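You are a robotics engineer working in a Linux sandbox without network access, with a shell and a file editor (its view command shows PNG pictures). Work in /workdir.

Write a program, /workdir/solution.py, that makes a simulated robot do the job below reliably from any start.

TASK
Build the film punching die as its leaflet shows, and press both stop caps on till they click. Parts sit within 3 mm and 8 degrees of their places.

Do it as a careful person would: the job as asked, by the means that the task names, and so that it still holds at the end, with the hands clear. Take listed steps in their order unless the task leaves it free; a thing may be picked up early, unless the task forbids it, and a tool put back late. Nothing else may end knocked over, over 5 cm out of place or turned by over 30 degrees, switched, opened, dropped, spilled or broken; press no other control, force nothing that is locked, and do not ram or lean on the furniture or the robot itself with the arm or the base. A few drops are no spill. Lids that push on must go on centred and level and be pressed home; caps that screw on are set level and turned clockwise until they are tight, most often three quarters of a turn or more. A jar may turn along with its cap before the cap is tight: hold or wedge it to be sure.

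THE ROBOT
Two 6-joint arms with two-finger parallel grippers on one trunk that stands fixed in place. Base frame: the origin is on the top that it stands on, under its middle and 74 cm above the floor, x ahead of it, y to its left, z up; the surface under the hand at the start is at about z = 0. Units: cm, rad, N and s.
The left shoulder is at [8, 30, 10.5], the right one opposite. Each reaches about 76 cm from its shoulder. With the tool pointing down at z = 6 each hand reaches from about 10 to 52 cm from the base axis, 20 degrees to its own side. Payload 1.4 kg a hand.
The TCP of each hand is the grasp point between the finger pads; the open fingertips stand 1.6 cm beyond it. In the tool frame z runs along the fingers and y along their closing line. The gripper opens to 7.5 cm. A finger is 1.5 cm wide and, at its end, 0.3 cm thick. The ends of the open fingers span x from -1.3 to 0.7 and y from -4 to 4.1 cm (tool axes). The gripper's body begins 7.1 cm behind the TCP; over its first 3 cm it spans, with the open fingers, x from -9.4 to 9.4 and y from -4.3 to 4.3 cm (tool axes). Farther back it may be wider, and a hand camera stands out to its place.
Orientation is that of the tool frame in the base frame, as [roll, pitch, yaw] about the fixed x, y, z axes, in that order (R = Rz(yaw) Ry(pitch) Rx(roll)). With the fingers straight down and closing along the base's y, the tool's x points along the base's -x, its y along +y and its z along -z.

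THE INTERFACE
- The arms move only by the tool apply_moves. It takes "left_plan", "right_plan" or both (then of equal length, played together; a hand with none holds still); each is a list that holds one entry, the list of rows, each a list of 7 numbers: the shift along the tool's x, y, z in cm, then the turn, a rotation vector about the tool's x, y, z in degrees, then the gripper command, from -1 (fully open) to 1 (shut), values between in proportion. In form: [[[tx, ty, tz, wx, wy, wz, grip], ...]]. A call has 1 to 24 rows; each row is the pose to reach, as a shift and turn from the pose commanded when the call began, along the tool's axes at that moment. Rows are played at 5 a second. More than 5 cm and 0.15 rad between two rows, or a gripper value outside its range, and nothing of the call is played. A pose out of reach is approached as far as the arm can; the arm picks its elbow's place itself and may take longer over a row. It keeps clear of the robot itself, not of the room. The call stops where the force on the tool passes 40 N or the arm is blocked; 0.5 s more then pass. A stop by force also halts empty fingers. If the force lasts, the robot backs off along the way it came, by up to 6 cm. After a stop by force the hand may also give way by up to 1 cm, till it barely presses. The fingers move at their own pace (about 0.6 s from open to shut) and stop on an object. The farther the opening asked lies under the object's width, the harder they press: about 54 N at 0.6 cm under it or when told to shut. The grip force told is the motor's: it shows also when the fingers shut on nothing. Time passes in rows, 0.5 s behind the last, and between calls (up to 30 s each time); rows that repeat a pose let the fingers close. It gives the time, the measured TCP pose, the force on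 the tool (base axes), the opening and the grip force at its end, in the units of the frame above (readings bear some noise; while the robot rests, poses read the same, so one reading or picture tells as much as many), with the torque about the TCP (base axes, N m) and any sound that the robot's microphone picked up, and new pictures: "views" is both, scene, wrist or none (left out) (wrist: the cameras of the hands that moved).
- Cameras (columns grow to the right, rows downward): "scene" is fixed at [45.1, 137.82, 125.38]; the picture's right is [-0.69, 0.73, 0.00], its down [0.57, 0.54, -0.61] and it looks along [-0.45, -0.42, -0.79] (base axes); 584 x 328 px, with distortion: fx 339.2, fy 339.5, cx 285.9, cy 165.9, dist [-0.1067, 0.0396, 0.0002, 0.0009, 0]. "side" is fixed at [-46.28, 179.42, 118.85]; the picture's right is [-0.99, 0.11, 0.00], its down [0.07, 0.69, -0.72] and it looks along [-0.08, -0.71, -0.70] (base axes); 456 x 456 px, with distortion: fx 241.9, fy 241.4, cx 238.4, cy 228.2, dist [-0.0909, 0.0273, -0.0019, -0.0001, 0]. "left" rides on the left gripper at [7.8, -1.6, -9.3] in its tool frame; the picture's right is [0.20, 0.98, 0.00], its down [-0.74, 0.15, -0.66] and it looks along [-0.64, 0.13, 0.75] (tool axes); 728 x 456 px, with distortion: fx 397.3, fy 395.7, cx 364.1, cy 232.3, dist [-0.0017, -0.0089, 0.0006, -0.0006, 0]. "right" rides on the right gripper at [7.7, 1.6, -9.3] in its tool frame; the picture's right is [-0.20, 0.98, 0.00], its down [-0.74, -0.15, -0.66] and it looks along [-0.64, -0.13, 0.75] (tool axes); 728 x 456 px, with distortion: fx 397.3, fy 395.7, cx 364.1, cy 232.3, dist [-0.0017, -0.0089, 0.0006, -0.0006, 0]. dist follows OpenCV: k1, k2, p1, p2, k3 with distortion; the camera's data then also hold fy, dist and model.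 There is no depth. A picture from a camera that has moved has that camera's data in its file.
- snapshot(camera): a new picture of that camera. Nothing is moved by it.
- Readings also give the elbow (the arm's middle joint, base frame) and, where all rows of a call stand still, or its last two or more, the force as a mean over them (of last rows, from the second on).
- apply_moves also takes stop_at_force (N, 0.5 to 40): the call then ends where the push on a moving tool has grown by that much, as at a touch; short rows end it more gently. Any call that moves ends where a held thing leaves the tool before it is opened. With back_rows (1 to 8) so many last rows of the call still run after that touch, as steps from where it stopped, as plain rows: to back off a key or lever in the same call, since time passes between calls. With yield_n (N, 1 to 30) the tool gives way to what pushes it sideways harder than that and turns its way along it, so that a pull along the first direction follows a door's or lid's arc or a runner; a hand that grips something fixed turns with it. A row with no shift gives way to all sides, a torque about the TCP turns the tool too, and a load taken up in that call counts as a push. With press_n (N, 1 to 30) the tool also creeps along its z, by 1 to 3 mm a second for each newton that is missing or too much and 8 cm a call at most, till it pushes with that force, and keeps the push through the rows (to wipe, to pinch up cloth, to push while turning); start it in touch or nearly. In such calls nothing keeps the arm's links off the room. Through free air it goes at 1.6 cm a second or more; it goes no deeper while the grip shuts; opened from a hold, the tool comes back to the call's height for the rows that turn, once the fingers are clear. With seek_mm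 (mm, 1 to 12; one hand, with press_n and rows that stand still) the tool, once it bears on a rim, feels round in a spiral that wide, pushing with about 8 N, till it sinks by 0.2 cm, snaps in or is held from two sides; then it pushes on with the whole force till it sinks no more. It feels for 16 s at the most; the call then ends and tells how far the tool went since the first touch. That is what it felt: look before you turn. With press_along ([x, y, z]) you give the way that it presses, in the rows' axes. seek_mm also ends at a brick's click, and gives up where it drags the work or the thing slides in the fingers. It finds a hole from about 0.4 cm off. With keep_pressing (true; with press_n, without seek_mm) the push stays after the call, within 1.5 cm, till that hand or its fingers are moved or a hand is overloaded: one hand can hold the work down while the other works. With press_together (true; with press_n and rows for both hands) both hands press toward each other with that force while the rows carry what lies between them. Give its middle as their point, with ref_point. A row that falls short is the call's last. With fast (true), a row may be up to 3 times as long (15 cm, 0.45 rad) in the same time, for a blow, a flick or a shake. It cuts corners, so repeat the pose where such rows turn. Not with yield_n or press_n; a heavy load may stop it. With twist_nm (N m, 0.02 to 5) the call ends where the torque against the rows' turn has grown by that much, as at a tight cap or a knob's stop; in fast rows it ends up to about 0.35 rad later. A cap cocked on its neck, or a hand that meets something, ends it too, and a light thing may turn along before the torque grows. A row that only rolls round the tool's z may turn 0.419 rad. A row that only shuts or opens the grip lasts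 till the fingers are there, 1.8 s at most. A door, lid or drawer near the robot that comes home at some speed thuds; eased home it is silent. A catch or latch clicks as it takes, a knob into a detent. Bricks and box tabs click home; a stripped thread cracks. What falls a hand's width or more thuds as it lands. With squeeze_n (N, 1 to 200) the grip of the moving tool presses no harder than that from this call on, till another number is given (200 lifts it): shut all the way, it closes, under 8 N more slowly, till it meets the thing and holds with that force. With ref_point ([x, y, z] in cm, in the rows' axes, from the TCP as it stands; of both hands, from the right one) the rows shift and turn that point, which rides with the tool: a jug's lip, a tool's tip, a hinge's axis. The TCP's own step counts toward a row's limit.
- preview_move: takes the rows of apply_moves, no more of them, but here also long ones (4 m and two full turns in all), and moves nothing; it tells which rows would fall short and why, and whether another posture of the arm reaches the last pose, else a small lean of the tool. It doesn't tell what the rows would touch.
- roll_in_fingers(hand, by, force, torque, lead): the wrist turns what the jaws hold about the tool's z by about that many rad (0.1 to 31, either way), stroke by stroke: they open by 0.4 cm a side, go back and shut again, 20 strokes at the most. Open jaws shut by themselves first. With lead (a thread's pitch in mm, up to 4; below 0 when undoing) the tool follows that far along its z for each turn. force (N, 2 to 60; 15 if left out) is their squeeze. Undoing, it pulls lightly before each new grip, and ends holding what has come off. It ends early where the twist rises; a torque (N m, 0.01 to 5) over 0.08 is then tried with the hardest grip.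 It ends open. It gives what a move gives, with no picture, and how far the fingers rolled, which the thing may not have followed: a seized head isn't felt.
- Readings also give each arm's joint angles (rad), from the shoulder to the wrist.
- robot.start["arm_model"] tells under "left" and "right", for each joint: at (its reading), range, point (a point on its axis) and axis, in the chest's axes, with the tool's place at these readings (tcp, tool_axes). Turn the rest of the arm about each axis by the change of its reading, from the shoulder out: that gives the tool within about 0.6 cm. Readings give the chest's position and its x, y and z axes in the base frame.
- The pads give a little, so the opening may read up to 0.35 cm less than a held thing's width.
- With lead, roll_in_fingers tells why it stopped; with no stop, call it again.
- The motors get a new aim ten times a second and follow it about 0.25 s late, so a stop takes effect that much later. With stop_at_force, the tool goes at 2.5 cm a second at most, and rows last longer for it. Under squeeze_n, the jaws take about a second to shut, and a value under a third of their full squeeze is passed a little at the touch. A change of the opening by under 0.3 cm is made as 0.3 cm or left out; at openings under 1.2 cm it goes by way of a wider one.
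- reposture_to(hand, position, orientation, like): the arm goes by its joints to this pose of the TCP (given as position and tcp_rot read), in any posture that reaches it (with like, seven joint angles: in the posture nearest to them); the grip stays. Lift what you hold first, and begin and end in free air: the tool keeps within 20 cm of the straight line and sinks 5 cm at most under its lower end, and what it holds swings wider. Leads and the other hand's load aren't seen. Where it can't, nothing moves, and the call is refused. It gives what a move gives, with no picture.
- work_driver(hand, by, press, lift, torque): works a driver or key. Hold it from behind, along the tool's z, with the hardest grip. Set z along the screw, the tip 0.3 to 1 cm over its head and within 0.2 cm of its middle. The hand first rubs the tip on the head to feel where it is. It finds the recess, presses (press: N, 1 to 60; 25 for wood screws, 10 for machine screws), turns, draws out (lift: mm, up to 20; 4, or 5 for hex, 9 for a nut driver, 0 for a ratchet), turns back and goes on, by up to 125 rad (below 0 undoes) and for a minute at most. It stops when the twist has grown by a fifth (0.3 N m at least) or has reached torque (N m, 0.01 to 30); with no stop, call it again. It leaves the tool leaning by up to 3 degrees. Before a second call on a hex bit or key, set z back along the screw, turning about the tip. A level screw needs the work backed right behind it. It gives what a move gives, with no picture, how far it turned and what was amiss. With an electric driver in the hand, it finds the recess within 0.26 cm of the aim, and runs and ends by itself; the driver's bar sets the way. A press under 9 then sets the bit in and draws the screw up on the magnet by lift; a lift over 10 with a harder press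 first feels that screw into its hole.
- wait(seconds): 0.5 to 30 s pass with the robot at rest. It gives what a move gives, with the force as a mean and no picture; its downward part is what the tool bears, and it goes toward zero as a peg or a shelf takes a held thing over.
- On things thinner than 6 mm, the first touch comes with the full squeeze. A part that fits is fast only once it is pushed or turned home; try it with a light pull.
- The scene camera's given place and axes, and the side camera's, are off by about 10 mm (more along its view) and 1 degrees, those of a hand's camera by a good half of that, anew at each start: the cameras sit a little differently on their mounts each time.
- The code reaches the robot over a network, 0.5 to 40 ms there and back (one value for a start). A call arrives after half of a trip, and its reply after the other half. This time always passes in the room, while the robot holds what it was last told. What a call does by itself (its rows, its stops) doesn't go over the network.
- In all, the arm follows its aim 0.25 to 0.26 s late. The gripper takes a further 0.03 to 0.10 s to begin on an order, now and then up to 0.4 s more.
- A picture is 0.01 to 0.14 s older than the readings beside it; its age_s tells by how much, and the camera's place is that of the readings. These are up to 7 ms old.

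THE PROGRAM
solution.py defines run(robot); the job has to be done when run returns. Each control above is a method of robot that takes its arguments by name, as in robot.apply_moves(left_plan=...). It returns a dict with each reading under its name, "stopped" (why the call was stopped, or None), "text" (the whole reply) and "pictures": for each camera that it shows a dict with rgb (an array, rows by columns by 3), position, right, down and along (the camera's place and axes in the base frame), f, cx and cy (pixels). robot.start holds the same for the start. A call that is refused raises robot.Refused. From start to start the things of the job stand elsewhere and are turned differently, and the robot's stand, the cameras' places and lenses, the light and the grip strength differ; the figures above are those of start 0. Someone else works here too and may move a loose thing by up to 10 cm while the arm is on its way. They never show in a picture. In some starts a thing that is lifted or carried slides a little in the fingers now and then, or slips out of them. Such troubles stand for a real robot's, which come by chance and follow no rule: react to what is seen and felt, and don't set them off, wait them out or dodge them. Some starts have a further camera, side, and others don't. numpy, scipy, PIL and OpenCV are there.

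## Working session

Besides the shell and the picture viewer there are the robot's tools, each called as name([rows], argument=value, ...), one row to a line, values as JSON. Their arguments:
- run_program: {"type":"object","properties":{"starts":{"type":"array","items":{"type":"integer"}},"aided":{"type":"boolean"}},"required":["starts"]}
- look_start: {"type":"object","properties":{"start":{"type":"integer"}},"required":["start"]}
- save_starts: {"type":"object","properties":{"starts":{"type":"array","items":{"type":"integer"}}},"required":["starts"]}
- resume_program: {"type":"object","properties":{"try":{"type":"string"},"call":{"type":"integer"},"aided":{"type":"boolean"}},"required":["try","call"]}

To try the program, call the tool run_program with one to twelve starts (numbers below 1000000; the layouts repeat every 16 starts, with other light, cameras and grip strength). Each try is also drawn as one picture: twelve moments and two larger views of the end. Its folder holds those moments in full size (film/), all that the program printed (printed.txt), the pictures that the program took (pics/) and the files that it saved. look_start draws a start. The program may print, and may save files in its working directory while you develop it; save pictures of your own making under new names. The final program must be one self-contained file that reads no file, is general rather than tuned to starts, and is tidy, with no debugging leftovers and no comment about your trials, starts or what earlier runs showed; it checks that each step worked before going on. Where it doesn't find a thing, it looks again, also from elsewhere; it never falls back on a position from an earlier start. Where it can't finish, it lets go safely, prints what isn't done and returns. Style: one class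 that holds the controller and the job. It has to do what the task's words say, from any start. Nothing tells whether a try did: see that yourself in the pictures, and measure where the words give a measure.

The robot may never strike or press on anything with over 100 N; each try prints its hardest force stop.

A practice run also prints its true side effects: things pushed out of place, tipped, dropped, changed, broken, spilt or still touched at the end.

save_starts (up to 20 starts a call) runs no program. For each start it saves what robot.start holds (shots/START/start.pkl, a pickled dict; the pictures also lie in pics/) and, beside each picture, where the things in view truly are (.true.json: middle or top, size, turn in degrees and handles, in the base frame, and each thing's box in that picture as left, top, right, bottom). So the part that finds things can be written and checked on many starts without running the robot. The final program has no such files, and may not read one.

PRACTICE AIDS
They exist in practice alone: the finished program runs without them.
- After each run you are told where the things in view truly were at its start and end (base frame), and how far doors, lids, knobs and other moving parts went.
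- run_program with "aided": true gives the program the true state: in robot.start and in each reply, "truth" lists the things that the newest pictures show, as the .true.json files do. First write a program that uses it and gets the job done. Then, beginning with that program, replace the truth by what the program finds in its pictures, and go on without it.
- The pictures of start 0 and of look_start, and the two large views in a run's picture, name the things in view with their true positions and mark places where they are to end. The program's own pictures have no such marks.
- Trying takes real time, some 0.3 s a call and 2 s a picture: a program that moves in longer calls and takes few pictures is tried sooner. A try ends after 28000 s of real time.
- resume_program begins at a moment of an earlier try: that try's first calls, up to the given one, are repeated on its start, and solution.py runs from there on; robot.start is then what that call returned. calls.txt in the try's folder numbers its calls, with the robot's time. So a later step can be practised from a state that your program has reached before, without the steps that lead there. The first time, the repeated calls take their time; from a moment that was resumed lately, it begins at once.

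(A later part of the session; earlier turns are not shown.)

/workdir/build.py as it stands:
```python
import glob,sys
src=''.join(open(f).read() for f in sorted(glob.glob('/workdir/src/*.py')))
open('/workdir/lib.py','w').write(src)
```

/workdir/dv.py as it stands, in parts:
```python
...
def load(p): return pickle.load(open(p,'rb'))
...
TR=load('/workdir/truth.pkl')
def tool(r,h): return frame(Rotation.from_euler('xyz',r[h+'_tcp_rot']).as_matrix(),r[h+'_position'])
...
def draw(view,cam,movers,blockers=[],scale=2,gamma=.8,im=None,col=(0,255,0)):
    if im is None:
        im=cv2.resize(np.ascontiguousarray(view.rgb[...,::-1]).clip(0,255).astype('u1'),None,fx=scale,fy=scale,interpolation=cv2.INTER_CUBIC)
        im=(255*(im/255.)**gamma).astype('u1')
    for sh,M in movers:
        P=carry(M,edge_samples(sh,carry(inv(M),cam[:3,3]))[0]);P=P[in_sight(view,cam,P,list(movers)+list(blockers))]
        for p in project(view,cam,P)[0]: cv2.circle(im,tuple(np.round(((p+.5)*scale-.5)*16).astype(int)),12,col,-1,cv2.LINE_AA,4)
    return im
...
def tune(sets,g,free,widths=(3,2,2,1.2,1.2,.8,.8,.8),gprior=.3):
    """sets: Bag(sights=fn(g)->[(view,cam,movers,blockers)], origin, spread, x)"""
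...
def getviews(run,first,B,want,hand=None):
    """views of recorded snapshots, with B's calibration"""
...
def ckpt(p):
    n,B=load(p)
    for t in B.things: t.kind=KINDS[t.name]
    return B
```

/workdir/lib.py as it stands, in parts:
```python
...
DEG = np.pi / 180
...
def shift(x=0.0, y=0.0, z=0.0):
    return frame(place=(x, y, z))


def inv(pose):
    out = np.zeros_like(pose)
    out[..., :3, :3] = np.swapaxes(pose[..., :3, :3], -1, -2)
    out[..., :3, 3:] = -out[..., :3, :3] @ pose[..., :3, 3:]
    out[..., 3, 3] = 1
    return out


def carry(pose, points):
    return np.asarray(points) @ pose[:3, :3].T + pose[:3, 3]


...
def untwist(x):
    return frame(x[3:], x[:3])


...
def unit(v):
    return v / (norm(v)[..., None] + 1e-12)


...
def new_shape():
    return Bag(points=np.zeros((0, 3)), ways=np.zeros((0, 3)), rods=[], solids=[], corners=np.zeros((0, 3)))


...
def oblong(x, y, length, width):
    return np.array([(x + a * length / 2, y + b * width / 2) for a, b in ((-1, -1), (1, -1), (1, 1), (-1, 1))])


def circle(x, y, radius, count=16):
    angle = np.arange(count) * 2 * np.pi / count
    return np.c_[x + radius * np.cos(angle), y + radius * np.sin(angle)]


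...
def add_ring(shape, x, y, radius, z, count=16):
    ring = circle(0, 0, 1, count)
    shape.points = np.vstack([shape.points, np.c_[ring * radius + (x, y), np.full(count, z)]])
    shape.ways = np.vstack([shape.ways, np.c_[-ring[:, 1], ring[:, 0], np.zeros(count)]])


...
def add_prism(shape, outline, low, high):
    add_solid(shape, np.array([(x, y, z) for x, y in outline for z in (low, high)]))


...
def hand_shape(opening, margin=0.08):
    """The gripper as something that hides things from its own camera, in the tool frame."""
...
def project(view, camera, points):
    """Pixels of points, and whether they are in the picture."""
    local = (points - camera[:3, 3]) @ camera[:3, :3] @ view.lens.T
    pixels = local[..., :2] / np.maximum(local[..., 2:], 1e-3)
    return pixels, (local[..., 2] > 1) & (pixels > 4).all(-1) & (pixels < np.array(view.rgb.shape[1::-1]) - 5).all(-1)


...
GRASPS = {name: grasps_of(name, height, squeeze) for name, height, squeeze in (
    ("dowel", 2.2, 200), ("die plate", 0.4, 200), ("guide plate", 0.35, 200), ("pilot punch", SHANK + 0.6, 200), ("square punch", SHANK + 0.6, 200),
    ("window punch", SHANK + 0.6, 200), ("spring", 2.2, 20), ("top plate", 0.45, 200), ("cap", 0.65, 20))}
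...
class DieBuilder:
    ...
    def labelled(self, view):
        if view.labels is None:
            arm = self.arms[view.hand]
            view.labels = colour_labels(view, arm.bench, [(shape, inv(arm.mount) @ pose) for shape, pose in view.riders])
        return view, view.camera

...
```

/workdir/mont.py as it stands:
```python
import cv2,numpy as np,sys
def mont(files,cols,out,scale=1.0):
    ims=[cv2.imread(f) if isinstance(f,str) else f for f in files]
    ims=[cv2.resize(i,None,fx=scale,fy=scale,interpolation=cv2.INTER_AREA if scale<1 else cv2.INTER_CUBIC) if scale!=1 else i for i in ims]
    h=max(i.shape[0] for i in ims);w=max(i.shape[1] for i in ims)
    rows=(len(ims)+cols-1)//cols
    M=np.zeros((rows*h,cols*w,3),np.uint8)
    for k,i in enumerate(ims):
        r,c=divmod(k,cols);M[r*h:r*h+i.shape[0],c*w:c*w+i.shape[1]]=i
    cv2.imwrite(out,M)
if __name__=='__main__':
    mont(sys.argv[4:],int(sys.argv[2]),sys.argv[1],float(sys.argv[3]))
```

View /workdir/v/a.png

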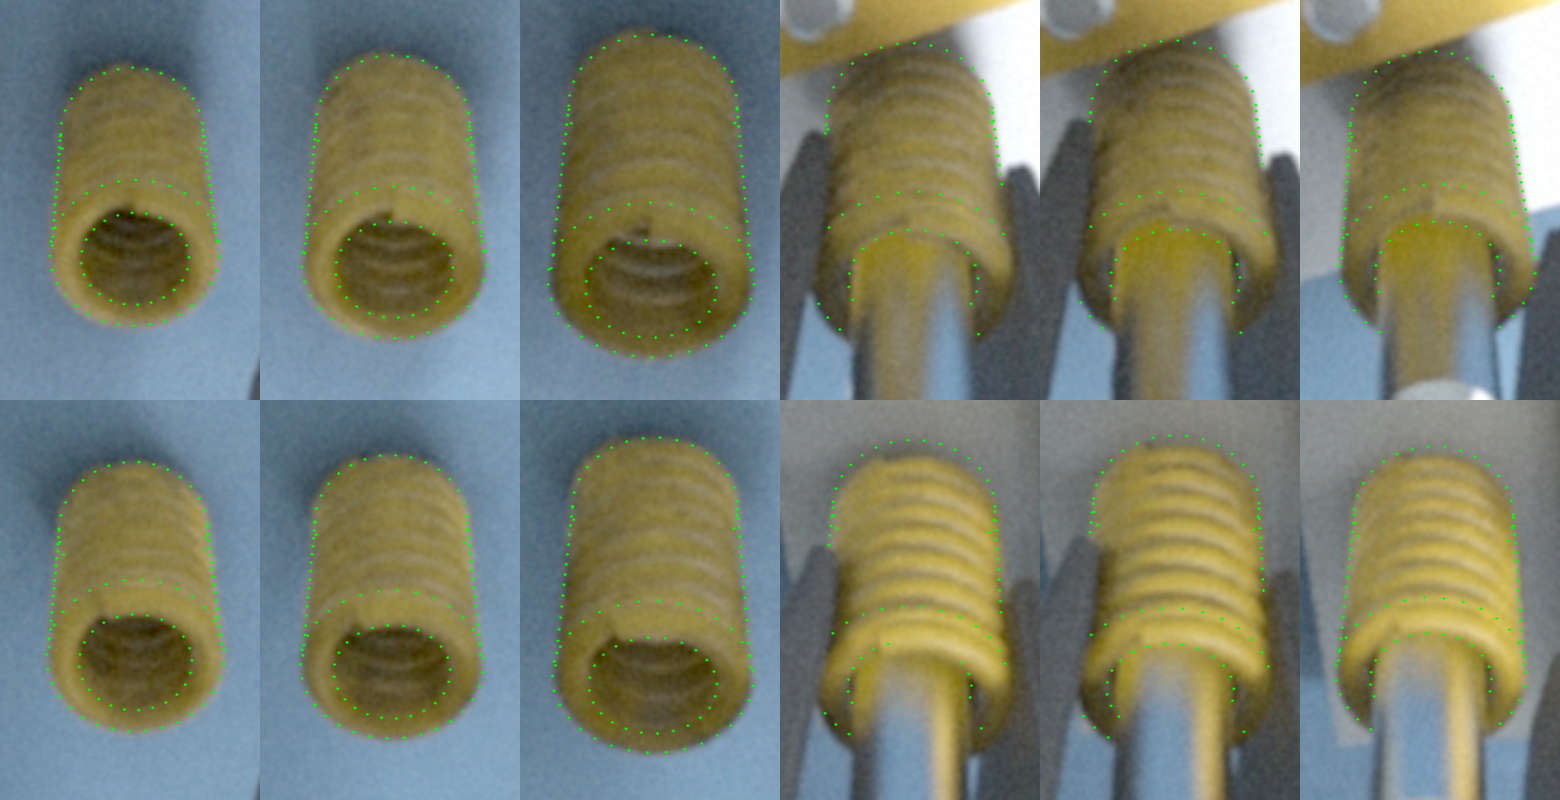

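```bash
cd /workdir; cat > t2.py <<'E'
from dv import *
B=ckpt('runs/018_start2/ck_6.pkl');A=B.arms['left']
V=getviews('018',188,B,(222,228,234,236,245,363,371,373,378,387,389))
g=dict(hi=1.5,ins=.25,insw=.25,z0=0.,pr=.3,phi=1.5,pz0=0.)
def line(s,a,b,n):
    a,b=np.array(a,float),np.array(b,float);t=np.linspace(.1,.9,n)[:,None];s.points=np.vstack([s.points,a+t*(b-a)]);s.ways=np.vstack([s.ways,np.tile(unit(b-a),(n,1))])
def win(g):
    s=new_shape()
    for L,W,lo,hi in((2.99,2.59,g['hi'],3.3),(3-2*g['ins'],2.6-2*g['insw'],g['z0'],g['hi'])):
        o=oblong(0,0,L,W);add_prism(s,o,lo,hi)
        for a,b in zip(o,np.roll(o,-1,0)):
            line(s,(*a,lo),(*b,lo),10);line(s,(*a,lo),(*a,hi),6)
            if hi>3: line(s,(*a,hi),(*b,hi),14)
    return s
def pil(g):
    s=new_shape();s.rods.append((0,0,.64,np.linspace(1.6,3.1,8)));s.rods.append((0,0,g['pr'],np.linspace(.1,1.4,10)))
    add_prism(s,circle(0,0,.64),g['phi'],3.22);add_prism(s,circle(0,0,g['pr']),g['pz0'],g['phi'])
    add_ring(s,0,0,.64,3.22,40);add_ring(s,0,0,.64,g['phi'],24);add_ring(s,0,0,g['pr'],g['pz0'],16);return s
sets=[]
for n,v in V.items():
    if n<300: H=shift(-.01,.09,-.09)@inv(GRASPS['pilot punch'].poses[0]);f=pil
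    else:
        G=GRASPS['window punch'];k=[i for i in range(len(G.poses)) if G.widths[i]==2.6 and G.costs[i]==0][0];H=untwist(np.array([.46,.05,-.2,0,-3.7*DEG,0]))@inv(G.poses[k]);f=win
    sets.append(Bag(v=v,n=n,sights=lambda g,v=v,H=H,f=f:[(v,A.mount,[(f(g),H)],[(hand_shape(v.opening+.5,0),np.eye(4))])],origin=shift(z=1),spread=np.array([.1,.05,.1,.003,.03,.003]),x=np.zeros(6)))
for free in ([],['ins','insw','pr'],['insw','pr','pz0','z0','phi','hi']):
    tune(sets,g,free,widths=(4,3,2,2,1.2,1.2,.8,.8,.8));ims=[]
    print([ (S.n,tw_) for S in sets for tw_ in [np.r_[S.x[:3],S.x[4]/DEG,S.share].round(2).tolist()]])
for S in sets:
    v=S.v;mv=S.origin@untwist(S.x)@inv(S.origin);s=S.sights(g)[0]
    im=draw(v,A.mount,[(a,mv@b) for a,b in s[2]],s[3],scale=4 if S.n>300 else 6,gamma=.8)
    c=project(v,A.mount,carry(mv@s[2][0][1],[[0,0,2]]))[0][0].astype(int)*(4 if S.n>300 else 6)
    ims.append(im[max(0,c[1]-290):c[1]+230,max(0,c[0]-200):c[0]+200])
mont(ims,4,'v/a.png',1)
E
python3 t2.py
```

```text
median miss 0.46211016550660133 {}
[(222, [0.06, -0.01, -0.07, -1.47, 0.72]), (228, [0.1, -0.02, -0.13, -1.37, 0.66]), (234, [0.1, -0.03, -0.11, -0.99, 0.61]), (236, [0.09, -0.03, -0.11, -1.0, 0.59]), (245, [0.11, -0.03, -0.13, -0.98, 0.65]), (363, [-0.02, 0.02, 0.1, -0.84, 0.69]), (371, [0.01, 0.01, 0.06, -0.08, 0.67]), (373, [-0.01, 0.02, 0.08, -0.1, 0.69]), (378, [0.0, 0.01, 0.05, -0.07, 0.68]), (387, [0.02, 0.01, 0.04, 0.14, 0.69]), (389, [-0.01, 0.01, 0.07, 0.03, 0.7])]
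median miss 0.3486642688512802 {'ins': (0.324, 0.006), 'insw': (0.224, 0.003), 'pr': (0.212, 0.003)}
[(222, [0.1, -0.01, -0.11, -0.39, 0.61]), (228, [0.13, -0.03, -0.14, 0.12, 0.72]), (234, [0.07, -0.02, -0.05, 0.75, 0.69]), (236, [0.09, -0.02, -0.07, 0.6, 0.69]), (245, [0.1, -0.02, -0.1, 0.48, 0.64]), (363, [0.04, 0.02, 0.05, 0.04, 0.72]), (371, [0.05, 0.0, 0.02, 0.75, 0.79]), (373, [0.06, 0.01, 0.02, 0.86, 0.77]), (378, [0.07, 0.01, 0.0, 0.92, 0.76]), (387, [0.07, 0.01, -0.0, 0.99, 0.77]), (389, [0.06, 0.01, 0.01, 1.04, 0.77])]
median miss 0.32912978529930115 {'insw': (0.227, 0.004), 'pr': (0.207, 0.004), 'pz0': (-0.27, 0.035), 'z0': (0.028, 0.015), 'phi': (1.4, 0.018), 'hi': (1.52, 0.011)}
[(222, [0.01, 0.0, -0.03, -2.11, 0.65]), (228, [0.05, -0.0, -0.07, -1.93, 0.73]), (234, [0.05, -0.0, -0.08, -1.62, 0.7]), (236, [0.05, -0.01, -0.06, -1.57, 0.72]), (245, [0.03, -0.0, -0.05, -1.66, 0.7]), (363, [0.05, 0.01, 0.04, 0.19, 0.73]), (371, [0.07, 0.0, 0.01, 0.91, 0.78]), (373, [0.07, 0.01, 0.01, 1.02, 0.78]), (378, [0.08, 0.0, -0.01, 1.08, 0.76]), (387, [0.08, 0.0, -0.01, 1.16, 0.78]), (389, [0.07, 0.01, -0.0, 1.21, 0.76])]
```

View /workdir/v/a.png

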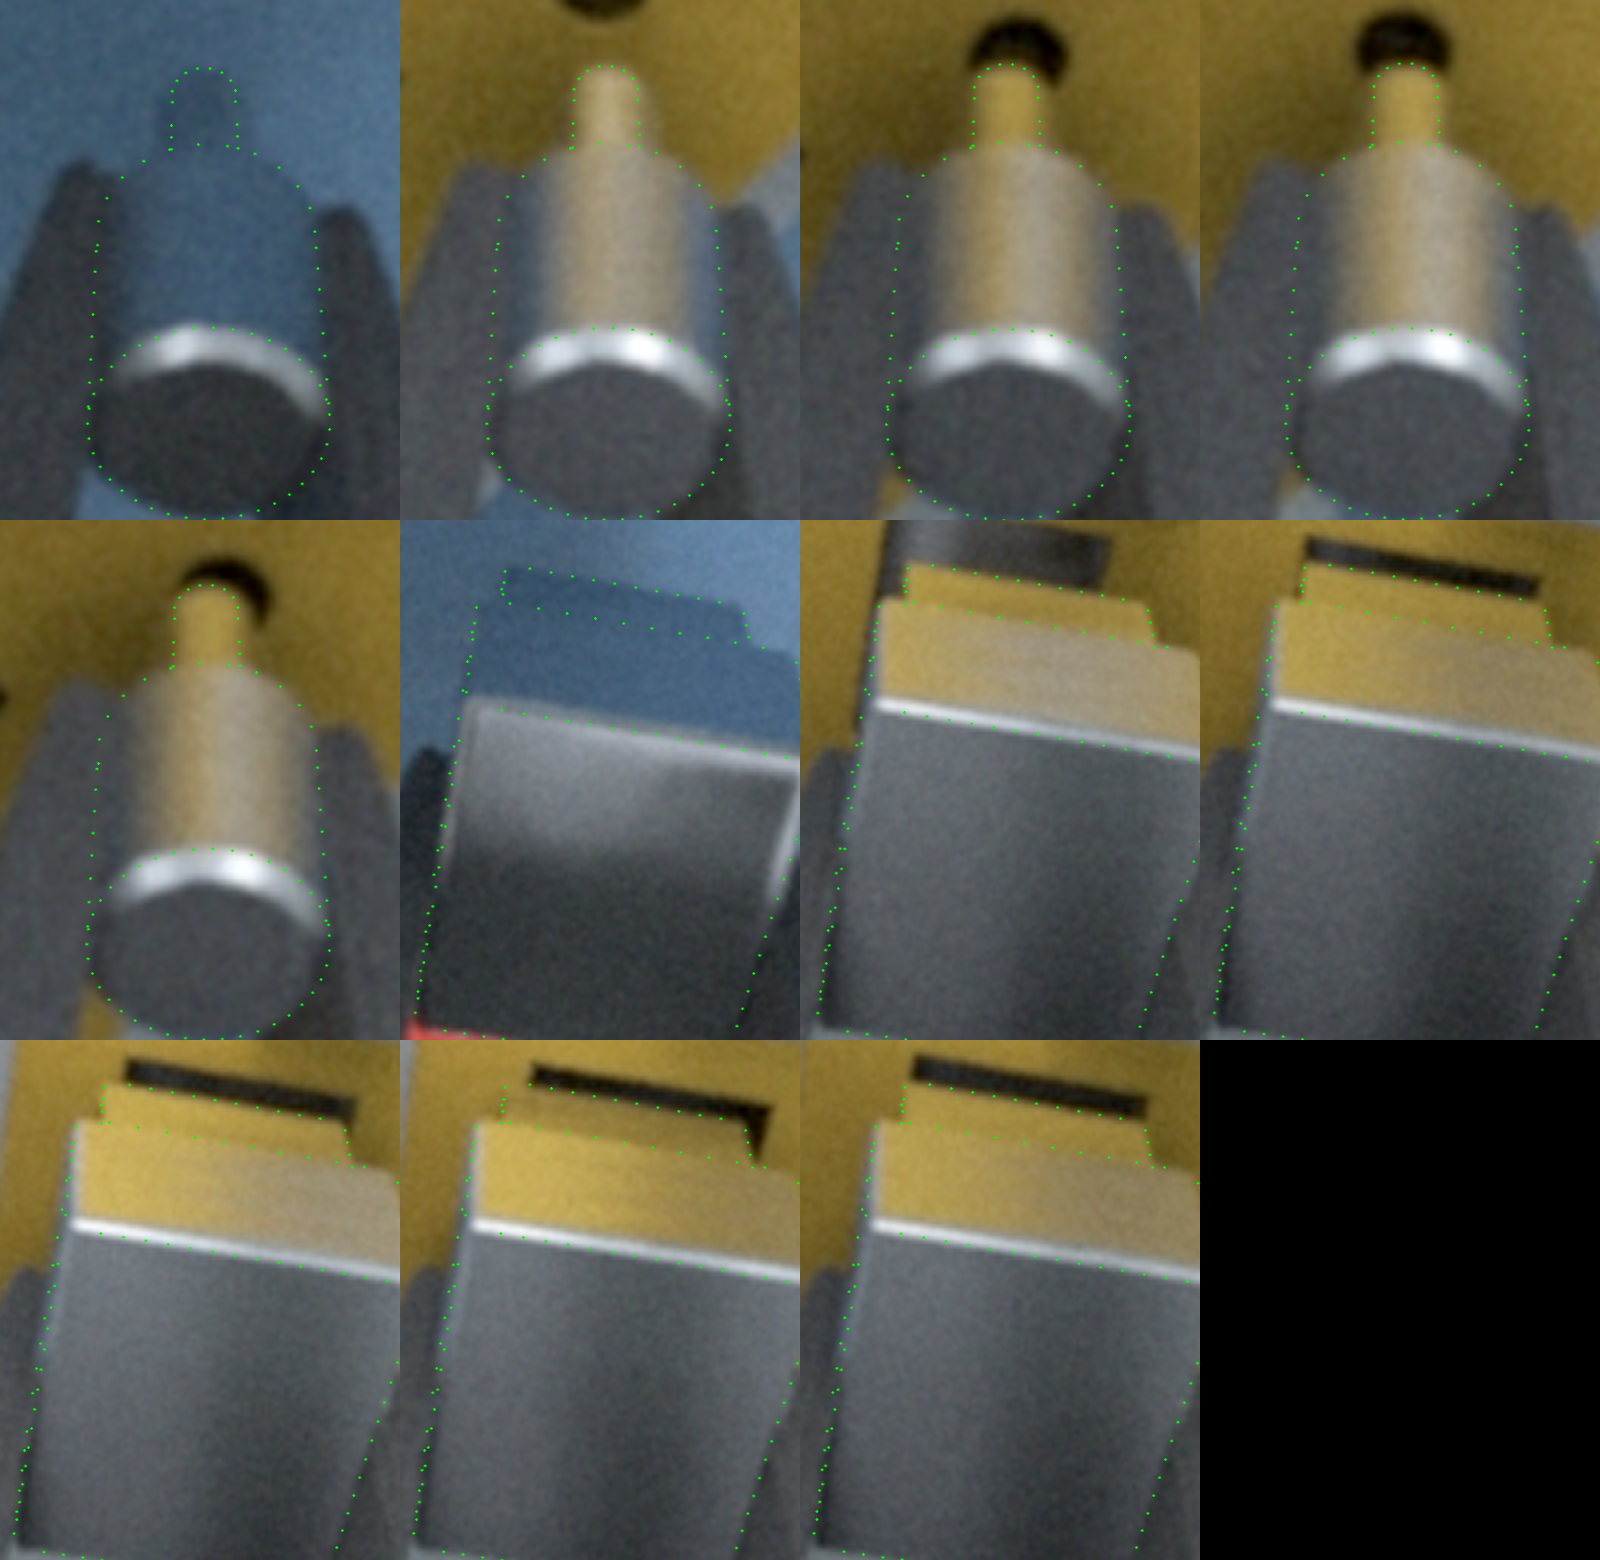

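```bash
cd /workdir; ls runs/014_start7; cat tplan.py; cat > t2.py <<'E'
from dv import *
D=load('runs/014_start7/state.pkl');print(type(D),[type(d) for d in D] if isinstance(D,tuple) else list(D))
E
python3 t2.py
```

```text
calls.pkl
calls.txt
film
film.png
pics
plan.txt
printed.txt
solution.py
state.pkl
from dv import *
def showmap(B,out='v/a.png'):
    g=B.clutter;im=cv2.applyColorMap((g.heights.clip(0,12)*21).astype('u1'),cv2.COLORMAP_JET);im[g.heights<0]=255;im=cv2.resize(im,None,fx=3,fy=3,interpolation=0)
    for t in B.things:
        P=carry(t.pose,np.c_[t.kind.outline,np.zeros(len(t.kind.outline))])[:,:2];cv2.polylines(im,[np.rint((P-g.low)/g.cell*3).astype('i4')],True,0)
    return np.ascontiguousarray(np.rot90(im[::-1],1))
if __name__=='__main__':
  ims=[]
  for d in sys.argv[1:]:
    B=load(d+'/state.pkl');B.robot=Bag(preview_move=lambda **k:{'text':''});ims.append(showmap(B))
    base=B.named('base')[0].pose;print(d)
    for name,seat,rise in STEPS:
        t=time.time()
        if not B.named(name,'loose'): print('missing',name);continue
        th=B.named(name,'loose')[0];p=B.plan(th,base@seat,rise)
        if p is None: print('NO PLAN',name,th.pose[:2,3].round())
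        else:
            f=lambda T:'%.0f/%.0f'%(np.arctan2(-T[1,0],-T[0,0])/DEG,-np.arcsin(T[2,0])/DEG)
            print(name,th.pose[:2,3].round(),p.arm.hand,'cost %.1f %.1f'%(p.pick.costs[p.grasp],p.place.costs[p.regrasp]),f(p.pick.tools[p.grasp]),f(p.place.tools[p.regrasp]),'' if p.spot is None else 'VIA %s'%p.spot[:2,3].round(),'%.1fs'%(time.time()-t))
        th.pose=base@seat;th.state='seated'
  mont(ims,1,'v/a.png')Traceback (most recent call last):
  File "/workdir/t2.py", line 2, in <module>
    D=load('runs/014_start7/state.pkl');print(type(D),[type(d) for d in D] if isinstance(D,tuple) else list(D))
                                                                                                       ~~~~^^^
TypeError: 'DieBuilder' object is not iterable
```

```bash
cd /workdir; cat > t2.py <<'E'
from dv import *
B=load('runs/014_start7/state.pkl')
V=getviews('014_start7',0,B,None);ims=[]
tp=[t for t in TR[7] if t['name']=='pilot punch'][0];print(tp)
for n,v in V.items():
    px,ok=project(v,v.camera,np.array([tp['centre']]))
    print(n,v.hand,v.tool[:3,3],v.camera[:3,3],px,ok)
    if ok[0]:
        c=px[0].astype(int);pad=cv2.copyMakeBorder(v.rgb[...,::-1].clip(0,255).astype('u1'),40,40,40,40,0);L=cv2.copyMakeBorder(B.labelled(v)[0].labels,40,40,40,40,0)
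        a=pad[c[1]:c[1]+80,c[0]:c[0]+80];b=np.array([(0,0,0),(200,100,0),(255,255,255),(60,60,60),(0,255,255),(0,0,255),(0,255,0)],'u1')[L[c[1]:c[1]+80,c[0]:c[0]+80]]
        ims.append(cv2.resize(np.vstack([a,b]),None,fx=4,fy=4,interpolation=0))
mont(ims,5,'v/a.png',1)
E
python3 t2.py
```

```text
{'name': 'pilot punch', 'centre': [47.0, -12.9, 1.7], 'size': [1.3, 1.3, 3.3], 'yaw': 24.0, 'tilt': 0, 'foot_top_z': [0.0, 3.3]}
4 left [32.05 24.22 28.84] [32.74 22.04 40.24] [[ 533.66 -269.73]] [False]
6 left [24.29 10.39 28.78] [23.71  8.26 40.19] [[153.28 -90.14]] [False]
8 left [14.08  4.29 28.91] [12.61  2.6  40.31] [[  3.26 141.17]] [False]
11 left [25.07 11.99 28.16] [27.47 16.09 38.76] [[566.3   31.89]] [ True]
13 left [31.47 24.3  28.26] [31.44 29.01 38.88] [[562.74 298.32]] [ True]
15 left [30.13 39.99 28.27] [27.42 43.79 38.9 ] [[450.75 521.91]] [False]
18 right [ 31.5  -24.18  28.23] [ 31.72 -21.08  39.37] [[400.18 -26.52]] [False]
20 right [ 23.85 -10.92  28.22] [22.4  -8.31 39.4 ] [[553.4  202.23]] [ True]
22 right [13.6  -4.88 28.33] [11.12 -3.21 39.5 ] [[560.77 375.06]] [ True]
25 right [ 25.23 -11.55  28.24] [ 27.77 -14.53  39.12] [[396.02 -96.32]] [False]
27 right [ 32.02 -24.16  28.18] [ 32.62 -27.92  39.1 ] [[238.44 136.19]] [ True]
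29 right [ 30.82 -40.06  28.32] [ 29.16 -43.49  39.24] [[227.93 365.64]] [ True]
```

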